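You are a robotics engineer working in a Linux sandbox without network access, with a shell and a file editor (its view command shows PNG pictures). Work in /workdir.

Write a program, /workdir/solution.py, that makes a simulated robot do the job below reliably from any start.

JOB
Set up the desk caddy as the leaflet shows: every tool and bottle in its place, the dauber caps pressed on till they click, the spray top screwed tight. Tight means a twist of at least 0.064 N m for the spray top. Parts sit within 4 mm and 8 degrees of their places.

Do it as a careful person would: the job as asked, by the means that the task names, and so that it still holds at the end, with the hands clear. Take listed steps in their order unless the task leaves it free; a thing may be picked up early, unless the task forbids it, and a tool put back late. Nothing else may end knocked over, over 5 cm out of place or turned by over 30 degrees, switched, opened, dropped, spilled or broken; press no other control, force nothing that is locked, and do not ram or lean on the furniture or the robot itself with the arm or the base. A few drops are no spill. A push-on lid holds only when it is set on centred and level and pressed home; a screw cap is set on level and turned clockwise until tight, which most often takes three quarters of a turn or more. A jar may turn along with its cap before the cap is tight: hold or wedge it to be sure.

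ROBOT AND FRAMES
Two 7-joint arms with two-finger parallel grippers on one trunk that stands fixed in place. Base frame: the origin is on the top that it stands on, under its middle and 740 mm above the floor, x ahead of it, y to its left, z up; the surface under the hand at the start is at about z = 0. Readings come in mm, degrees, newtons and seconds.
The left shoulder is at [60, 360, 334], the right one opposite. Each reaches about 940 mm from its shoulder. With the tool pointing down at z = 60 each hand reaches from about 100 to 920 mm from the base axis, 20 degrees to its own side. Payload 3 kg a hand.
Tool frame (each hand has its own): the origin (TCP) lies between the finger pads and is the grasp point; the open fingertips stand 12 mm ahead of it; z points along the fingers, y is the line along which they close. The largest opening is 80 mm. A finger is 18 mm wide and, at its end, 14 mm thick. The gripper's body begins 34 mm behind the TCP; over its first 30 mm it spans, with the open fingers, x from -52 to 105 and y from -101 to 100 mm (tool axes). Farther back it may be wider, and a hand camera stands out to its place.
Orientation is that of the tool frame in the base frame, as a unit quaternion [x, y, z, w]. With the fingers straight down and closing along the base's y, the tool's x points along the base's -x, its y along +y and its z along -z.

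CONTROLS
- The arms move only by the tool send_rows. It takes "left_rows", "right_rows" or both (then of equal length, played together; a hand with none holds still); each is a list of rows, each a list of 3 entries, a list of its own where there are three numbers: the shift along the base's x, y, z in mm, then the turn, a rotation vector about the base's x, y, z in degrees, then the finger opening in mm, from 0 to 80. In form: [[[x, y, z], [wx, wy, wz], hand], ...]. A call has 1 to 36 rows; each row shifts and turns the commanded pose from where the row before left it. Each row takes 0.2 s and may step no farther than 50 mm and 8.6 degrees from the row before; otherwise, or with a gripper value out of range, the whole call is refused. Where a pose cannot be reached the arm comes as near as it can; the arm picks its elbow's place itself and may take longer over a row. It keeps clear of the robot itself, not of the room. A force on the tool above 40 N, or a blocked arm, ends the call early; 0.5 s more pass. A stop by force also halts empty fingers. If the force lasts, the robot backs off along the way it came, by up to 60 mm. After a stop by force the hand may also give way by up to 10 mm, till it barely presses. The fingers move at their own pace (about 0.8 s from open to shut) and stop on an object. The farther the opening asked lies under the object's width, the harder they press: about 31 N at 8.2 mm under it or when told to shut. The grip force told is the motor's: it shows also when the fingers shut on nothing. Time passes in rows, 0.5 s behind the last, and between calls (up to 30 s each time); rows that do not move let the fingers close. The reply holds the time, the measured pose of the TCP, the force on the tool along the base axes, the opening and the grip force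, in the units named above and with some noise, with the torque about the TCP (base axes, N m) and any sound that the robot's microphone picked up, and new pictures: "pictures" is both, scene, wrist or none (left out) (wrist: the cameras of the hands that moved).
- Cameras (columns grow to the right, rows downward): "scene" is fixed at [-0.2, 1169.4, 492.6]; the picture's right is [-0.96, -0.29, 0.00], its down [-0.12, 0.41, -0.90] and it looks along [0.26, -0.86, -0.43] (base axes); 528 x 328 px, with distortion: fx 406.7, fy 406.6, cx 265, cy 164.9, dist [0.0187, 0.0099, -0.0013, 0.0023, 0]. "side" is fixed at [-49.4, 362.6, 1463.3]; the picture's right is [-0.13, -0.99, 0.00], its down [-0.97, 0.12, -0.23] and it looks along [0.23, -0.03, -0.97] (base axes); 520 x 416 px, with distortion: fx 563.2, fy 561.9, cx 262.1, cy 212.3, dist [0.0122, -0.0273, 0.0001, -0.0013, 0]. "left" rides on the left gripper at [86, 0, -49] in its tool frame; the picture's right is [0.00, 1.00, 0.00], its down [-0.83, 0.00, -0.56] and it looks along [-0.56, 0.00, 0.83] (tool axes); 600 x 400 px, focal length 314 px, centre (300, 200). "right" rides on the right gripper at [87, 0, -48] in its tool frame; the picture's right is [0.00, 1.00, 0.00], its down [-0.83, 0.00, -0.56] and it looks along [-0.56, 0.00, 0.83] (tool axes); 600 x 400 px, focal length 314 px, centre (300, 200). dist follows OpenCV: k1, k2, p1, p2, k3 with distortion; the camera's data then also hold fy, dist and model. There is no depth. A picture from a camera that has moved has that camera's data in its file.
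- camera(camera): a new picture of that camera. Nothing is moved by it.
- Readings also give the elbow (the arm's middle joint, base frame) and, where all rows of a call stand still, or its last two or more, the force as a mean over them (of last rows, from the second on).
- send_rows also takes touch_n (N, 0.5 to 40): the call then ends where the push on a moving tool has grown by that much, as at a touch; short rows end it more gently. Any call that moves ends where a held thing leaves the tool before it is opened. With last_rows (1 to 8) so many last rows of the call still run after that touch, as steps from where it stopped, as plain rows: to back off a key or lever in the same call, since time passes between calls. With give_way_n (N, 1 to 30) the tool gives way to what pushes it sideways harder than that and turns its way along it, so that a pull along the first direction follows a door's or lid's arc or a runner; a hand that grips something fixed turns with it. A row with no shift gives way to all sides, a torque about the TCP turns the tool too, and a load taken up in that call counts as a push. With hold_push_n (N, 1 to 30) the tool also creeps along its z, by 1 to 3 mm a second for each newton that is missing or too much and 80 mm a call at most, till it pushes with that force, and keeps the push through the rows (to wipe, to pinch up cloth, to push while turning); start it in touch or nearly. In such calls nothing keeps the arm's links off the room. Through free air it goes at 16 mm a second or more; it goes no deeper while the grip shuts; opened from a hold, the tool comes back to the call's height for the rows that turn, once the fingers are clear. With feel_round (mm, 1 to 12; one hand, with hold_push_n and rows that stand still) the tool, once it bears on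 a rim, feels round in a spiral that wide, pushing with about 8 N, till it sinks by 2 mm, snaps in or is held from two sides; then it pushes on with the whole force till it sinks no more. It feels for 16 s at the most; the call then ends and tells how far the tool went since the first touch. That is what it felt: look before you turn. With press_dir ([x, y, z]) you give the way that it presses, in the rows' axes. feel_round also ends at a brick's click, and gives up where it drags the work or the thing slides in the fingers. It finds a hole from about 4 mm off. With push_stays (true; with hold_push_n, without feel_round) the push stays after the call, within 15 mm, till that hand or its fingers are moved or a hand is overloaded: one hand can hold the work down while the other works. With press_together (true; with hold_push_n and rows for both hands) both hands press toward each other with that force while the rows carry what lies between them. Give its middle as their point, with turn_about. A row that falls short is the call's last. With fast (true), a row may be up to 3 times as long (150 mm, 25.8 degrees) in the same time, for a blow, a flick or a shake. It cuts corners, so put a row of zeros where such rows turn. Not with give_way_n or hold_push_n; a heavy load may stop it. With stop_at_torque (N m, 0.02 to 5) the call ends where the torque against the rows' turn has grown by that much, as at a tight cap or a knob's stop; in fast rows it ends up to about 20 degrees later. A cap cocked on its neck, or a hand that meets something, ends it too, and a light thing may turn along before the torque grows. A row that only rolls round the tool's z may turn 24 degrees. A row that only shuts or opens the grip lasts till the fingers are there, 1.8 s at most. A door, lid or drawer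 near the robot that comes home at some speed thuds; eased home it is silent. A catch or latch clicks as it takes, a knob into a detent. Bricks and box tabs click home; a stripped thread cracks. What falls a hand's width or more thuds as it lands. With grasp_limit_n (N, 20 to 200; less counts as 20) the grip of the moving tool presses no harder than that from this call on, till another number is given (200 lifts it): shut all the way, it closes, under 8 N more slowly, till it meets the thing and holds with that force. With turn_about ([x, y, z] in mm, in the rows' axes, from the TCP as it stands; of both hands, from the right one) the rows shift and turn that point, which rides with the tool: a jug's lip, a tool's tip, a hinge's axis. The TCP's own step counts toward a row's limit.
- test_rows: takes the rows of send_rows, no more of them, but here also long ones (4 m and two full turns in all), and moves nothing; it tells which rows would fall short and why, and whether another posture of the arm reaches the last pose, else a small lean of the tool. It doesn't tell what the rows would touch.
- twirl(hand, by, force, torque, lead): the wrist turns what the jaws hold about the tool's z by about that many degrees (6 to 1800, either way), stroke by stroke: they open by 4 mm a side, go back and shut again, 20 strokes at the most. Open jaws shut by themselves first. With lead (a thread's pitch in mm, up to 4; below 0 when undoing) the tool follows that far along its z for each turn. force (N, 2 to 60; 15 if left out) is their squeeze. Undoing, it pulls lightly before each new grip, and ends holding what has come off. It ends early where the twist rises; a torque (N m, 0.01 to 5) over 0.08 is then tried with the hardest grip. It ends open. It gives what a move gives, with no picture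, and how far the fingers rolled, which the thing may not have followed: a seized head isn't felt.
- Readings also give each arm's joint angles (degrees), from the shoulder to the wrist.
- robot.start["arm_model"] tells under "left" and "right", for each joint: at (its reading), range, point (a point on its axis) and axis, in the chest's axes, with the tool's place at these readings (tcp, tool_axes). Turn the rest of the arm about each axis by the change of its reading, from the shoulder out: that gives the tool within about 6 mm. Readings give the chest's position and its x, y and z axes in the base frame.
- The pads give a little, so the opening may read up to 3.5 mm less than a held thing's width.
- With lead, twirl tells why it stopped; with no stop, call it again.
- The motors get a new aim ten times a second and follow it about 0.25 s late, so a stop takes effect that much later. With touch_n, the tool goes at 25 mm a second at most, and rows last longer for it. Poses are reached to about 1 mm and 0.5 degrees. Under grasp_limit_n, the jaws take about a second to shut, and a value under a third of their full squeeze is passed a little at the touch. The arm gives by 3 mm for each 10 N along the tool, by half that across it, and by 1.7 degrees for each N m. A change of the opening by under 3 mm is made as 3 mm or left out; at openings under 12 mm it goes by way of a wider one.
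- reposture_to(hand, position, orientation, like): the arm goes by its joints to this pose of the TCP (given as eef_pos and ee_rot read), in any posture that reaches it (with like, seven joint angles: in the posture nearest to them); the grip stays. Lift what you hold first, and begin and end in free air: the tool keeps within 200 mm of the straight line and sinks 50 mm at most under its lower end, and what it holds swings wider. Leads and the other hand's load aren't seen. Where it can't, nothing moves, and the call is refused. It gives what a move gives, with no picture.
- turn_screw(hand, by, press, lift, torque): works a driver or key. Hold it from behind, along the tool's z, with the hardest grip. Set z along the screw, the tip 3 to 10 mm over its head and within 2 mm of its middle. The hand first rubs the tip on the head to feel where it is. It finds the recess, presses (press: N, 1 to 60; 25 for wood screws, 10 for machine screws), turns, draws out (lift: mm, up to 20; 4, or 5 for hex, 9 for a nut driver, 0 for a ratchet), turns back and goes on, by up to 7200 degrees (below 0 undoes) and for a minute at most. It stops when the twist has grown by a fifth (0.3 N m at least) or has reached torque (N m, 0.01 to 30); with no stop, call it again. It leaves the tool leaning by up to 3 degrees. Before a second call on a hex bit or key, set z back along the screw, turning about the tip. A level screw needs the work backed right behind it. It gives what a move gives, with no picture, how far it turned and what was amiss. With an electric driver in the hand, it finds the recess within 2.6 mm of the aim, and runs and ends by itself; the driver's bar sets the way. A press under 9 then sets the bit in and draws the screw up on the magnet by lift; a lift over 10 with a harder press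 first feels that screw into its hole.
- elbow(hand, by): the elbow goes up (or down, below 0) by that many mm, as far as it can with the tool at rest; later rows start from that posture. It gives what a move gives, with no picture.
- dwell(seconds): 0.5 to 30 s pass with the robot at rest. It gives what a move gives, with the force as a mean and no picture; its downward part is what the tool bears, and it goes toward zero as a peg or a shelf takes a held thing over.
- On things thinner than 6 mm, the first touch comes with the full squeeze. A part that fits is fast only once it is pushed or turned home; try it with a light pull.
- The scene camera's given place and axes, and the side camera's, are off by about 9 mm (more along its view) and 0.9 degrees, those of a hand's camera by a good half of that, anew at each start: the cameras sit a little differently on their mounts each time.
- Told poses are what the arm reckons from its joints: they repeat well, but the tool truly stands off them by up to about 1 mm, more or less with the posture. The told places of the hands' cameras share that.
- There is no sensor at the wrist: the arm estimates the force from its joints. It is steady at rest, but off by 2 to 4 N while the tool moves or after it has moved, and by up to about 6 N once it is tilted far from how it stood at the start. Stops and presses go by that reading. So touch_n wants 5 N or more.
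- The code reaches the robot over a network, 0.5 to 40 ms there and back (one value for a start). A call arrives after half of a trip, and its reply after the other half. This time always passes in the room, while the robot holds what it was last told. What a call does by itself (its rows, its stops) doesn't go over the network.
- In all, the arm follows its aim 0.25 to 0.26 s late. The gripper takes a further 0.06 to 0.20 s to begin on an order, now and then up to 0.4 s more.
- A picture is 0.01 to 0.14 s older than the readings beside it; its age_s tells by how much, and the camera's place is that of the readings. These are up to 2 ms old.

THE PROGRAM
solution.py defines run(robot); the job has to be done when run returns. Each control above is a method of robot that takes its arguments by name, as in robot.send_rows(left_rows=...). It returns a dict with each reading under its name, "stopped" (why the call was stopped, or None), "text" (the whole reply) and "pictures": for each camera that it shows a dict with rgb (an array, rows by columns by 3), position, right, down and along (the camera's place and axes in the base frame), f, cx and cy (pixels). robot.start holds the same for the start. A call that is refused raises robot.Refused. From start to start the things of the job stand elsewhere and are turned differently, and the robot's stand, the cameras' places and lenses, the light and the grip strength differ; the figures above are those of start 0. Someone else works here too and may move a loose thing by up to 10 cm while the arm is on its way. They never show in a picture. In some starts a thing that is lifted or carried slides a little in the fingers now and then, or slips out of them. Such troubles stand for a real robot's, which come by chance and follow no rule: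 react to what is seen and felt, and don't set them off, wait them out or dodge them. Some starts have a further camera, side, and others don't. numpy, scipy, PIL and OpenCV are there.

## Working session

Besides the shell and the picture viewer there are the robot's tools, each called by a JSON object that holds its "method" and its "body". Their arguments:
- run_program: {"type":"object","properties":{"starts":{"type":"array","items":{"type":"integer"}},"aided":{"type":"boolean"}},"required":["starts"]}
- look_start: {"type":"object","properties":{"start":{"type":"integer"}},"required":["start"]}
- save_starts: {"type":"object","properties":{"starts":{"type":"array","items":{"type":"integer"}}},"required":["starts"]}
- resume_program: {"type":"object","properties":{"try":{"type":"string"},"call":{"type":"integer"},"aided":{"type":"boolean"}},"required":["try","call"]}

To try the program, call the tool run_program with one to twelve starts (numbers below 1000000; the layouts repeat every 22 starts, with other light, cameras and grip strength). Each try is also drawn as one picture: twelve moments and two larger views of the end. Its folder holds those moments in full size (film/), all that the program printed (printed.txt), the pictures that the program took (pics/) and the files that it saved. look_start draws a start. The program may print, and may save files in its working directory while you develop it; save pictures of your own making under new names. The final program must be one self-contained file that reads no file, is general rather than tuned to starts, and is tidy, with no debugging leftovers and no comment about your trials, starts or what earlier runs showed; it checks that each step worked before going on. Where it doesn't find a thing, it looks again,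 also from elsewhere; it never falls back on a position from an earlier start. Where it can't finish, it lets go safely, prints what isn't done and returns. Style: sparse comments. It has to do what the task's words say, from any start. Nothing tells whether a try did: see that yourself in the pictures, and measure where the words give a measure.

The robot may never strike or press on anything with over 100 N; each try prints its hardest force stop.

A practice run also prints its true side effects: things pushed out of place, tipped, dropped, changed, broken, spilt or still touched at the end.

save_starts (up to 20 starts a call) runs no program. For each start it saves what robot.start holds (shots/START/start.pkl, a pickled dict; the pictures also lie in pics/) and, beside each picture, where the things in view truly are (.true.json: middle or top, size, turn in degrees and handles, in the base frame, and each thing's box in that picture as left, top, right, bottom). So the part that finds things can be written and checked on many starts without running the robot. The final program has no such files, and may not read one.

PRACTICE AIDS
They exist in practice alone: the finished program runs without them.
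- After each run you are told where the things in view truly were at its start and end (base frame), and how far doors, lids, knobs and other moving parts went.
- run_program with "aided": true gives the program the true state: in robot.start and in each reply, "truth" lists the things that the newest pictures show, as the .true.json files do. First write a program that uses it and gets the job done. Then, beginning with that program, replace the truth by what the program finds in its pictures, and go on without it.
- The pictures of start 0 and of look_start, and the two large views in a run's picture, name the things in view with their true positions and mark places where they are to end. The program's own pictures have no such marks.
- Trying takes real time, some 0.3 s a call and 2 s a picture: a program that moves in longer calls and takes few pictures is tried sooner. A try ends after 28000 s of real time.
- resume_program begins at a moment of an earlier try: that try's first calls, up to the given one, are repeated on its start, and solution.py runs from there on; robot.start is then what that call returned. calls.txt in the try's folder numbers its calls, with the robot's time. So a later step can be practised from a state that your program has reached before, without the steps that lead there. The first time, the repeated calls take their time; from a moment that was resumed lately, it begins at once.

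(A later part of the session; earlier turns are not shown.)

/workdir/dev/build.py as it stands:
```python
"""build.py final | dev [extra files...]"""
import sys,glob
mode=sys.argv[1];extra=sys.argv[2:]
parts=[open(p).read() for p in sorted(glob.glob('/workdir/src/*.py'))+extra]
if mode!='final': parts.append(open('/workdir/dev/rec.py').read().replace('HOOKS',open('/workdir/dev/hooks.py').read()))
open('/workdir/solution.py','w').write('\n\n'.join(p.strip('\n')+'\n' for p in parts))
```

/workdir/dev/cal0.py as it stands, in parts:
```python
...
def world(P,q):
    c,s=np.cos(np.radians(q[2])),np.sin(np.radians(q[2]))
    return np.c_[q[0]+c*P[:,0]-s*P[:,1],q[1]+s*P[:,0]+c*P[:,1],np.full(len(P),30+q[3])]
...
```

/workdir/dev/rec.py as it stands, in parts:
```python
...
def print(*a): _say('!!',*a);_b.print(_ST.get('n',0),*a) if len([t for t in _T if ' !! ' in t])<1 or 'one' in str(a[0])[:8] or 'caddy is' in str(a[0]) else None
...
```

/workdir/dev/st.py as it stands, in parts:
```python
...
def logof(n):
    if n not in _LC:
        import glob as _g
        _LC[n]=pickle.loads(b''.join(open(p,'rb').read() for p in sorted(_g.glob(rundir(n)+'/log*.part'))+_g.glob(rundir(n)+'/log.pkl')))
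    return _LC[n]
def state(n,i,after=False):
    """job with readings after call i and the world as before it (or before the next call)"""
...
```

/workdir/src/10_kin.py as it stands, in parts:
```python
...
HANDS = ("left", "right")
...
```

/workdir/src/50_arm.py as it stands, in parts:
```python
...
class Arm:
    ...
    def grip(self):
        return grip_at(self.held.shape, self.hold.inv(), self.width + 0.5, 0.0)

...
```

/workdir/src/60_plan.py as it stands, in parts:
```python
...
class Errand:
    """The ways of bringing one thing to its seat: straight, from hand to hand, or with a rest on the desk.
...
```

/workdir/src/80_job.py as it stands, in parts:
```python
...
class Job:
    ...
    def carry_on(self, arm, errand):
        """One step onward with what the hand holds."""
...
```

```bash
cd /workdir && python dev/build.py dev && cat > dev/t_smoke.py <<'EOF'
from st import *
import time
for n in sys.argv[1:]:
    L=logof(n); seen=set()
    for i in range(50,len(L)-1,7):
        w=L[i].get('world')
        if not w: continue
        hs=[(a,w['arms'][a][2]) for a in HANDS if w['arms'][a][2]]
        if len(hs)!=1 or hs[0] in seen: continue
        seen.add(hs[0])
        j=state(n,i);arm=[a for a in j.arms if a.held][0]
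        g=arm.grip(); arm.meant=g
        for f in ('hand_over','put_down','insert','put_back'):
            setattr(j,f,(lambda f:lambda *a:f)(f))
        t=time.time();out=[]
        for seat in (j.world.seat(arm.held),None):
            try: out.append(j.carry_on(arm,Errand(j.planner,arm.held,seat)))
            except Setback as s: out.append(str(s))
        print(n,i,hs[0],out,round(time.time()-t,1),flush=True)
EOF
cd dev && ls ../runs | tail -26 | tr '\n' ' ' && OMP_NUM_THREADS=1 timeout 500 python t_smoke.py 045_start426
```

```text
044_start416 044_start417 045_start410 045_start420 045_start426 045_start427 045_start429 045_start430 045_start431 045_start433 045_start435 045_start436 045_start437 045_start438 046_start410 046_start426 046_start427 046_start437 046_start440 046_start441 046_start443 046_start444 046_start445 046_start446 046_start447 046_start450 045_start426 85 ('right', 'spray top') ['put_down', 'put_down'] 24.3
045_start426 113 ('right', 'black dauber') ['insert', 'put_down'] 0.4
045_start426 127 ('right', 'teal dauber') ['insert', 'put_down'] 0.4
045_start426 155 ('left', 'pink dauber') ['insert', 'put_down'] 0.4
045_start426 176 ('left', 'first cap') ['insert', 'put_down'] 0.9
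045_start426 204 ('left', 'second cap') ['insert', 'put_down'] 1.0
045_start426 253 ('right', 'third cap') ['insert', 'put_down'] 0.7
045_start426 274 ('left', 'spritz bottle') ['insert', 'put_down'] 0.4
045_start426 288 ('left', 'mister') ['insert', 'put_down'] 0.4
045_start426 344 ('left', 'scrubber') ['insert', 'put_down'] 0.4
045_start426 358 ('left', 'spray top') ['put_down', 'put_down'] 1.3
045_start426 596 ('left', 'dome brush') ['insert', 'put_down'] 0.5
045_start426 617 ('left', 'cup') ['insert', 'put_down'] 0.8
045_start426 645 ('right', 'glue pen') ['insert', 'put_down'] 0.7
045_start426 694 ('right', 'detail brush') ['insert', 'put_down'] 0.6
045_start426 722 ('right', 'mop brush') ['insert', 'put_down'] 0.6
045_start426 757 ('right', 'creaser') ['insert', 'put_down'] 0.8
045_start426 820 ('left', 'ruler') ['insert', 'put_down'] 0.7
```

```bash
cd /workdir && cat src/50_arm.py src/70_pilot.py
```

```text
# ---------------------------------------------------------------- arms

# Boxes in the tool's frame; a finger's y counts outward from its pad.
FINGER = np.array([((-9, 0, -4), (9, 14.5, 12)), ((-10, 0, -12), (10, 18, -4)), ((-10, 0, -20), (10, 22, -12)),
                   ((-11, 2, -34), (11, 27, -20))], float)
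PALM = np.array([((-21, -102, -50), (21, 102, -34)), ((-26, -102, -75), (26, 102, -50)),
                 ((-32, -102, -105), (32, 102, -75)), ((-52, -18, -86), (-20, 18, -42)),
                 ((82, -16, -54), (99, 16, -46)), ((72, -16, -64), (106, 16, -54)), ((72, -16, -88), (111, 16, -64)),
                 ((20, -8, -100), (75, 8, -60))], float)
FINGER_OUTLINE = np.array([(side * x, y, z) for side in (-1, 1) for x, y, z in (
    (9, 0, 12), (9, 14, 12), (9, 0, -6), (11, 20, -6), (12, 4, -30), (15, 60, -34))], float)
ROUND = unit(np.array([way for way in product((-1.0, 0, 1), repeat=3) if any(way)]))
EYE = Pose((86, 0, -49), ry(-34.2))

Station = namedtuple("Station", "cost tool posture strain")
Grip = namedtuple("Grip", "pose width opening cost play", defaults=[4.5])


class Setback(Exception):
    """A step that didn't go as planned."""


class Impasse(Setback):
    """A step that won't go better if it is tried again."""


class NoWay(Setback):
    """A move that the arm can't make."""


class Bump(Setback):
    """The hand or its load met something at this place."""

    def __init__(self, arm):
        super().__init__(f"the {arm.name} hand met something")
        self.place = arm.pose.p


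class Dropped(Setback):
    def __init__(self, arm):
        super().__init__(f"it slipped out of the {arm.name} hand")
        self.arm = arm


def finger_boxes(opening):
    one = FINGER + (0, opening / 2, 0)
    return np.vstack([one, np.sort(one * (1, -1, 1), axis=1)])


def within(boxes, points, margin):
    points = points[..., None, :]
    return ((points > boxes[:, 0] - margin) & (points < boxes[:, 1] + margin)).all(-1).any(-1)


def box_cloud(boxes, step):
    clouds = []
    for low, high in boxes:
        axes = [np.linspace(a, b, int(np.ceil((b - a) / step)) + 1) for a, b in zip(low, high)]
        grid = np.stack(np.meshgrid(*axes), -1).reshape(-1, 3)
        clouds.append(grid[((grid == low) | (grid == high)).any(1)])
    cloud = np.vstack(clouds)
    return cloud[~within(boxes, cloud, -0.5)].astype(np.float32)


@cache
def finger_cloud(opening):
    return box_cloud(finger_boxes(opening), 9)


PALM_CLOUD = box_cloud(PALM, 14)


def grip_at(shape, pose, width, cost):
    """A grip whose opening also lets the fingers rise past a round thing's head."""
    body = shape.parts[0]
    head = 0 if shape.order else 2 * body.half[body.z > pose.p[2]].max(initial=0)
    return Grip(pose, width, min(80, 2 * round(max(width + 10, head + 5, 16) / 2)), cost)


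def backed(tool, by):
    return tool.shifted(-by * tool.R[:, 2])


class Arm:
    def __init__(self, name, robot, readings):
        self.name, self.robot, self.readings = name, robot, readings
        self.chain = Chain(robot.start["arm_model"][name], np.array(robot.start["chest position"]))
        self.camera, self.opening = Camera(), 80.0
        self.held = self.hold = self.meant = self.taken = self.slid = None
        self.heard, self.trail, self.refused, self.balks = "", [], [], 0
        self.side = np.sign(self.chain.shoulder[1])
        self.berth, self.far_berth = (self.station_towards(bearing * self.side) for bearing in (70, 150))

    def station_towards(self, bearing):
        tool = Pose(self.chain.shoulder * (1, 1, 0) + rz(bearing) @ (420, 0, 380), tool_axes(bearing))
        return Station(0.0, tool, self.chain.postures(tool.p[None], tool.R[None])[0][0, 0], 0.0)

    def reading(self, name):
        return np.array(self.readings[f"{self.name}_{name}"], float)

    @property
    def pose(self):
        return Pose(self.reading("eef_pos"), Rotation.from_quat(self.reading("ee_rot")).as_matrix())

    @property
    def posture(self):
        return self.reading("joint angles")

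    @property
    def width(self):
        return float(self.reading("width"))

    def at(self, station):
        return norm(self.pose.p - station.tool.p) < 30

    @property
    def parked(self):
        return self.at(self.berth) or self.at(self.far_berth)

    def load(self):
        """Points over what it holds, and over where that may have slid to, in the tool's frame."""
        holds = (self.hold, self.slid or self.hold) if self.held else ()
        return np.vstack([np.zeros((0, 3)), *(hold(self.held.shape.points[::25]) for hold in holds)])

    def cloud(self, opening=None):
        """Points over the hand and its load, with the fingers as they are and at this opening."""
        widths = {round(self.width), round(self.width if opening is None else opening)}
        return np.vstack([PALM_CLOUD, *map(finger_cloud, widths), self.load()]).astype(np.float32)

    def screens(self):
        """The corners of each box that the hand is made of."""
        boxes = np.vstack([PALM, finger_boxes(self.width)])
        return [self.pose(list(product(*box.T))) for box in boxes]

    def link_screens(self):
        """Points round each ball of the arm's links."""
        balls = self.chain.balls(self.posture[None])[0]
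        return [ball + 0.85 * radius * ROUND for ball, radius in zip(balls, LINK_BALLS[:, 4])]

    def sees(self, point):
        x, y, z = (self.pose @ EYE).inv()(point)
        return abs(x) < 0.55 * z and abs(y) < 0.85 * z

    def call(self, control, **arguments):
        reply = getattr(self.robot, control)(**arguments)
        self.readings.update(reply)
        self.heard += str(reply.get("heard", ""))
        if self.held:
            self.held.pose = self.pose @ self.hold
        return reply

    def rows(self, start, pose, mm, degrees=8.0):
        n = steps_between(start, pose, mm, degrees)
        return [[((pose.p - start.p) / n).tolist(), (rotvec(pose.R @ start.R.T) / n).tolist(), self.opening]] * n

    def still(self, count):
        return [[[0, 0, 0], [0, 0, 0], self.opening]] * count

    def send(self, rows, pictures=None, **options):
        for first in range(0, len(rows), 36):
            wanted = {"pictures": pictures} if pictures and first + 36 >= len(rows) else {}
            reply = self.call("send_rows", **{f"{self.name}_rows": rows[first:first + 36]}, **wanted, **options)
            if reply["stopped"]:
                break
        self.mind_load(reply)
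        return reply

    def mind_load(self, reply):
        if self.held and "left the tool" in (reply["stopped"] or ""):
            raise Dropped(self)

    def can_glide(self, *path):
        rows = [row for a, b in zip([self.pose, *path], path) for row in self.rows(a, b, 900, 90)]
        return "fall short" not in self.robot.test_rows(**{f"{self.name}_rows": rows})["text"]

    def glide(self, *path, mm=40.0, opening=None, look=False):
        """Moves through free air, with a new opening after the first leg; gives the camera's view there if asked."""
        rows = []
        for a, b in zip([self.pose, *path], path):
            rows += self.rows(a, b, mm)
            self.trail.append((a, None))
            self.opening = self.opening if opening is None else opening
        reply = self.send(rows + self.still(2 * look), "wrist" if look else None)
        if reply["stopped"]:
            raise Bump(self)
        if path and norm(self.pose.p - path[-1].p) > 8:
            raise NoWay(f"the {self.name} hand falls short")
        return self.view(reply) if look else None

    def retrace(self):
        """Goes back along its trail."""
        for by_rows, stops in groupby(self.trail[::-1], lambda stop: stop[1] is None):
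            if by_rows:
                self.glide(*(tool for tool, _ in stops))
            elif not all(self.swing(*stop, piecemeal=True) for stop in stops):
                raise NoWay(f"the {self.name} hand can't go back")

    def look(self):
        return self.glide(look=True)

    def view(self, reply):
        fingers = [self.pose((FINGER_OUTLINE + (0, self.width / 2, 0)) * (1, side, 1)) for side in (-1, 1)]
        view = View(reply["pictures"][self.name], self.camera, fingers)
        view.tool = self.pose
        return view

    def feel(self, *legs, force=8.0):
        """Goes to each (pose, mm a row) till it touches something; tells whether it did."""
        starts = [self.pose, *(pose for pose, _ in legs)]
        rows = [row for start, (pose, mm) in zip(starts, legs) for row in self.rows(start, pose, mm, 2)]
        return bool(self.send(rows + self.still(1), touch_n=force)["stopped"])

    @property
    def push(self):
        return self.reading("contact_force")[2]

    def bear(self, force, turn=0.0, **options):
        """Turns about the vertical, and sinks or rises by what brings its push nearer to this force."""
        sink = np.clip(0.08 * (force - self.push), -2, 1.5)
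        if self.send([[[0, 0, -sink / 2], [0, 0, turn / 2], self.opening]] * 2, **options)["stopped"]:
            raise Bump(self)

    def set_fingers(self, opening):
        self.opening = float(np.clip(opening, 0, 80))
        self.send(self.still(1))

    def grasp(self, thing, hold, goal, grip):
        """Shuts the fingers on a thing that would have this pose in the tool's frame, were the tool at its goal."""
        self.meant, hold = grip._replace(pose=hold.inv()), hold.shifted(self.pose.inv()(goal.p) * (1, 0, 1))
        self.set_fingers(0)
        if abs(self.width + 0.5 - grip.width) > grip.play:
            raise Setback(f"the {self.name} hand shut to {self.width:.0f} mm, not {grip.width:.0f}")
        level = rz(heading(self.pose.R[:, 1]) - 90)
        self.held, self.hold, self.taken = thing, hold, (hold, Pose(R=self.pose.R.T @ level))
        self.heard, self.slid, self.balks, thing.host = "", None, 0, None

    def grip(self):
        return grip_at(self.held.shape, self.hold.inv(), self.width + 0.5, 0.0)

    def ease(self):
        """Takes the push off the tool."""
        for _ in range(3):
            if self.push > 5:
                self.send([[[0, 0, 0.22 * (self.push - 2)], [0, 0, 0], self.opening]] * 2)

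    def let_go(self, opening):
        self.held = None
        self.set_fingers(opening)

    def reposture(self, tool, posture):
        """The reply, or None if the robot finds no way."""
        with suppress(self.robot.Refused):
            return self.call("reposture_to", hand=self.name, position=tool.p.tolist(), like=posture.tolist(),
                             orientation=Rotation.from_matrix(tool.R).as_quat().tolist())

    def swing(self, tool, posture, piecemeal=False):
        """Goes by the joints, or in pieces if the robot won't do it in one; tells whether it got there."""
        start = self.pose, self.posture
        reply = self.reposture(tool, posture)
        if not reply:
            return piecemeal and self.swing_in_pieces(tool, posture)
        self.trail.append(start)
        self.mind_load(reply)
        if reply["stopped"]:
            bump = Bump(self)
            self.reposture(*start)
            raise bump
        return True

    def swing_in_pieces(self, tool, posture):
        q = np.linspace(self.posture, posture, 2 + int(apart(self.posture, posture) // 150))[1:]
        for stop, way in zip([*map(Pose, *self.chain.tool(q))][:-1] + [tool], q):
            if not self.swing(stop, way):
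                if not self.can_glide(stop):
                    self.refused.append(way)
                    return False
                self.glide(stop)
        return True
# ---------------------------------------------------------------- getting about

Route = namedtuple("Route", "cost station rise swings sink")
# the room that a way by the joints keeps: to a joint's end, the arm's base, the other arm and the things
AMPLE = np.array([6.0, 20, 50, 24])


class Router:
    """Finds ways for one arm from where it is."""

    def __init__(self, planner, arm, opening):
        self.planner, self.arm, self.beside = planner, arm, planner.other(arm).posture
        self.relief, self.cloud = planner.world.relief(arm.held), arm.cloud(opening)[::2]
        self.kit = planner.world.relief_of(SEATS, arm.held)
        self.rises = self.perches(arm.pose, arm.posture)

    def low_routes(self, stations, hover):
        """Ways by rows, no higher than need be."""
        arm, cloud, relief = self.arm, self.cloud, self.relief
        start, share = arm.pose, np.linspace(0, 1, 13)
        routes, paths = [], []
        for station in stations:
            goal = station.tool
            short = twist(goal.R @ start.R.T)
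            for sweep in (short, short - 360 * np.sign(short)):
                if abs(sweep) > 300:
                    continue
                R = rz(sweep * share) @ rotmat(share[:, None] * rotvec(rz(-sweep) @ goal.R @ start.R.T)) @ start.R
                around = cloud @ R.transpose(0, 2, 1)
                for bulge in (0, 90, 200, -90):
                    p = start.p + share[:, None] * (goal.raised(hover).p - start.p)
                    p[:, 0] += bulge * np.sin(np.pi * share)
                    swept = around + p[:, None]
                    kit = self.kit.height(swept, 24)
                    needs = [((np.maximum(relief.height(swept, margin), kit) - around[..., 2]).max() + 22, price)
                             for margin, price in ((24, 0), (8, 2), (4, 5))]
                    price, cruise = min((price + need / 60, need) for need, price in needs)
                    if cruise < 480:
                        p[:, 2] = np.maximum(p[:, 2], cruise)
                        cost = station.cost - station.strain + price + abs(sweep) / 150 + abs(bulge) / 120
                        across = [Pose(*pose) for pose in zip(p, R)]
                        routes.append(Route(cost, station, [across[0], *across, across[-1], goal.raised(hover)], (), ()))
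                        paths.append([start.towards(across[0], 0.5), *across,
                                      *(across[-1].towards(goal, s) for s in (0.35, 0.7, 1))])
        if not routes:
            return []
        q, strain = np.tile(arm.posture, (len(routes), 1)), []
        for poses in zip(*paths):
            q, ok = arm.chain.solve(q, np.array([a.p for a in poses]), np.array([a.R for a in poses]), 4)
            strain.append(self.planner.strain(arm, q, relief, self.beside) + np.where(ok, 0, np.inf))
        strain = 0.7 * strain[-1] + 0.3 * np.max(strain, 0)
        return [route._replace(cost=route.cost + s) for route, s in zip(routes, strain) if np.isfinite(s)]

    def leeway(self, q):
        """The room that each posture leaves, as in AMPLE."""
        chain, hand, k = self.arm.chain, np.full(len(q), -np.inf), np.arange(len(q))
        (p, R), balls = chain.tool(q), chain.balls(q)
        points = self.cloud @ R.transpose(0, 2, 1).astype(np.float32) + p[:, None].astype(np.float32)
        for margin in (24, 14, 8, 4, 0):
            k = k[hand[k] < margin]
            above = (points[k, :, 2] - self.relief.height(points[k], margin)).min(1)
            hand[k] = np.maximum(hand[k], np.minimum(margin, 0.6 * above))
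        gaps = own_gap(balls, self.relief), self.planner.gap_between(self.arm, balls, self.beside)
        return np.minimum(AMPLE, np.c_[(chain.slack(q), *gaps, hand)])

    def perches(self, pose, posture):
        """The poses and postures straight above this one that leave the hand most room."""
        tools, q = [pose], posture[None]
        for z in np.arange(pose.p[2] + 25, 430, 25):
            higher, ok = self.arm.chain.solve(q[-1:], pose.at_height(z).p[None], pose.R[None], 4)
            if not ok[0]:
                break
            tools, q = [*tools, pose.at_height(z)], np.vstack([q, higher])
        room = self.leeway(q)
        reached = np.logical_and.accumulate((room > np.minimum(room[0], AMPLE * 0.6) - 1)[:, :3].all(1))
        best = np.flatnonzero(reached & (room[:, 3] >= room[reached, 3].max()))
        return [(tools[k], q[k]) for k in best[::-2] if all(apart(q[k], bad) > 60 for bad in self.arm.refused) or k == 0]

    def passage(self, ends):
        """A test of straight ways by the joints. Near the ends it puts up with as little room as these have."""
        least, up = self.leeway(ends) - AMPLE / 20, self.arm.pose.R[2]
        level = min(0.6, (self.arm.chain.tool(ends)[1][:, 2] @ up).min() - 0.3) if self.arm.held else -2
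        refused = np.reshape(self.arm.refused, (-1, 7))

        def free(q):
            far = apart(q[:, None], ends)
            need = np.minimum(AMPLE, (least + AMPLE * np.maximum(0, far - 40)[..., None] / 400).min(1))
            shunned = (apart(q[:, None], refused) < np.minimum(far.min(1, keepdims=True), 250)).any(1)
            return (self.leeway(q) >= need).all(1) & (self.arm.chain.tool(q)[1][:, 2] @ up > level) & ~shunned

        def clear(a, b):
            a, b = np.broadcast_arrays(a, b)
            ok, pieces = free(b), 2
            while (k := np.flatnonzero(ok & (apart(a, b) > 10 * pieces))).size:
                shares = np.arange(1, pieces, 2)[:, None, None] / pieces
                ok[k] = free((a[k] + shares * (b - a)[k]).reshape(-1, 7)).reshape(-1, len(k)).all(0)
                pieces *= 2
            return ok

        return clear

    def search(self, starts, goals, clear):
        """Grows ways at random from both ends till two of them meet; gives the postures on it, or None."""
        chain, trees = self.arm.chain, [[[q] for q in ends] for ends in (starts, goals)]
        for side in (0, 1) * 25:
            tips, others = (np.array([way[-1] for way in trees[k]]) for k in (side, 1 - side))
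            u = DICE.random((3, 90, 1))
            aims = starts[0] + (1.4 * u[0] - 0.2) * (goals[0] - starts[0])
            raised = aims * (1, 0, 0, 0, 0, 0, 1) + (0, -20, 0, 135, 0, 65, 0) + np.outer(aims[:, 2], (0.7, 0, 0, 0, 0, 0, 0))
            aims += np.sqrt(u[1]) * (raised - aims) + DICE.normal(0, 25, aims.shape)
            k = apart(aims[:, None], tips).argmin(1)
            k[::2] = DICE.integers(len(tips), size=45)
            aims[::2] = tips[k[::2]] + DICE.normal(0, 40, (45, 7))
            aims = np.clip(aims, chain.low + (8, 8, 8, 30, 8, 8, 8), chain.high - 8) - tips[k]
            new = tips[k] + aims * np.minimum(1, 30 * 40 ** u[2] / apart(aims, 0)[:, None])
            ways = [[*trees[side][i], q] for i, q, ok in zip(k, new, clear(tips[k], new)) if ok]
            if ways:
                new = np.array([way[-1] for way in ways])
                k = (apart(new[:, None], others) * DICE.uniform(1, 1.5, (len(new), len(others)))).argmin(1)
                whole = [way + trees[1 - side][i][::-1] for way, i, ok in zip(ways, k, clear(new, others[k])) if ok]
                if whole:
                    return np.array(min(whole, key=lambda way: apart(np.diff(way, axis=0), 0).sum()))[::1 - 2 * side]
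                trees[side] += ways
        return None

    def hops(self, a, b):
        """The way by the joints from a to b, cut at (pose, posture) into pieces that keep near a straight line.

        Where the arm is cramped they are short, so that the robot doesn't choose a way of its own."""
        chain, q = self.arm.chain, np.linspace(a, b, 9)
        (p, R), balls = chain.tool(q), chain.balls(q)
        straight = norm(p - np.linspace(p[0], p[-1], 9)).max() < 170 and p[:, 2].min() > p[[0, -1], 2].min() - 30
        cramped = (chain.slack(q).min() < 12 or ball_gaps(balls, balls, BALL_LINKS >= 5, BALL_LINKS <= 2).min() < 80
                   or self.planner.gap_between(self.arm, balls, self.beside).min() < 90)
        if straight and not (cramped and apart(a, b) > 260):
            return [(Pose(p[-1], R[-1]), b)]
        return self.hops(a, q[4]) + self.hops(q[4], b)

    def high_route(self, station, hover, searching):
        """A way by the joints, above everything, which ends in the station's own posture."""
        above = station.tool.raised(hover)
        q = self.arm.chain.solve(station.posture[None], above.p[None], above.R[None], 5)[0][0]
        sinks = self.perches(above, q)
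        if not self.rises or not sinks:
            return None
        starts, goals = (np.array([q for _, q in perches]) for perches in (self.rises, sinks))
        clear = self.passage(np.vstack([starts, goals]))
        height = 150 if self.arm.held else 250
        pairs = sorted(product(self.rises, sinks), key=lambda pair: sum(abs(tool.p[2] - height) for tool, _ in pair))
        pairs = np.array([(a, b) for (_, a), (_, b) in pairs])
        way = next(iter(pairs[clear(pairs[:, 0], pairs[:, 1])]), None)
        way = self.search(starts, goals, clear) if way is None and searching else way
        if way is None:
            return None
        rise, stops, turns = self.rises[apart(starts, way[0]).argmin()][0], [], 0
        while len(way) > 1:
            skip = 1 + np.flatnonzero(clear(way[:1], way[1:])).max(initial=0)
            stops, way, turns = stops + self.hops(way[0], way[skip]), way[skip:], turns + 1.3
        return Route(station.cost + (10 if self.arm.held else 4) + turns, station, [rise], stops, [above])

    def routes(self, stations, hover, by_rows, by_joints):
        now = self.arm.pose.R
        near = sorted(stations, key=lambda s: s.cost + norm(rotvec(s.tool.R @ now.T)) / 120)
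        routes = self.low_routes(near[:by_rows * (5 if by_joints else 30)], hover)
        for station in stations[:3 * by_joints]:
            if station.cost + 5 < min((route.cost for route in routes), default=np.inf):
                routes += filter(None, [self.high_route(station, hover, not routes)])
        return sorted(routes, key=lambda route: route.cost)


class Pilot:
    def __init__(self, planner):
        self.planner = planner

    def park(self, arm, far=False):
        berth = arm.far_berth if far else arm.berth
        if abs(arm.posture - berth.posture).max() > 15:
            self.travel(arm, [berth], alone=False, by_rows=False)

    def make_way(self, arm, stations):
        """Parks the other arm, and this one first if that is needed for it."""
        other = self.planner.other(arm)
        balls = arm.chain.balls(np.array([arm.posture, *(station.posture for station in stations[:2])]))
        near, far = (self.planner.crowding(arm, balls, berth.posture) for berth in (other.berth, other.far_berth))
        for order in ([], [arm]):
            with suppress(NoWay):
                for first in order:
                    self.park(first)
                return self.park(other, far=(near > far + FAR_COST).any())

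    def travel(self, arm, stations, hover=0.0, opening=None, alone=True, by_rows=True):
        """Takes the hand to hover over the best of these stations that it finds a way to, and gives that station."""
        if alone and stations:
            self.make_way(arm, stations)
        arm.refused.clear()
        for ways in ((by_rows, True), (True, False), (False, True), (True, False), (False, True), (True, True)):
            routes = Router(self.planner, arm, opening).routes(stations, hover, *ways)[:6]
            route = next((route for route in routes
                          if arm.can_glide(*route.rise, *([] if route.swings else [route.station.tool]))), None)
            failed = [route.station] if route else stations[:3 * ways[1]]
            if route:
                arm.glide(*route.rise, opening=opening)
                if not route.swings:
                    return route.station
                if not all(arm.swing(*stop, piecemeal=True) for stop in route.swings):
                    continue
                if arm.can_glide(*route.sink, route.station.tool):
                    arm.glide(*route.sink, opening=opening)
                    return route.station
            self.planner.barred += [(arm, station.tool) for station in failed]
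            stations = [s for s in stations if not any(alike(s.tool.p, s.tool.R, bad.tool) for bad in failed)] or stations
        self.planner.barred.append((arm, stations[0].tool))
        raise NoWay(f"the {arm.name} hand finds no way there")
```

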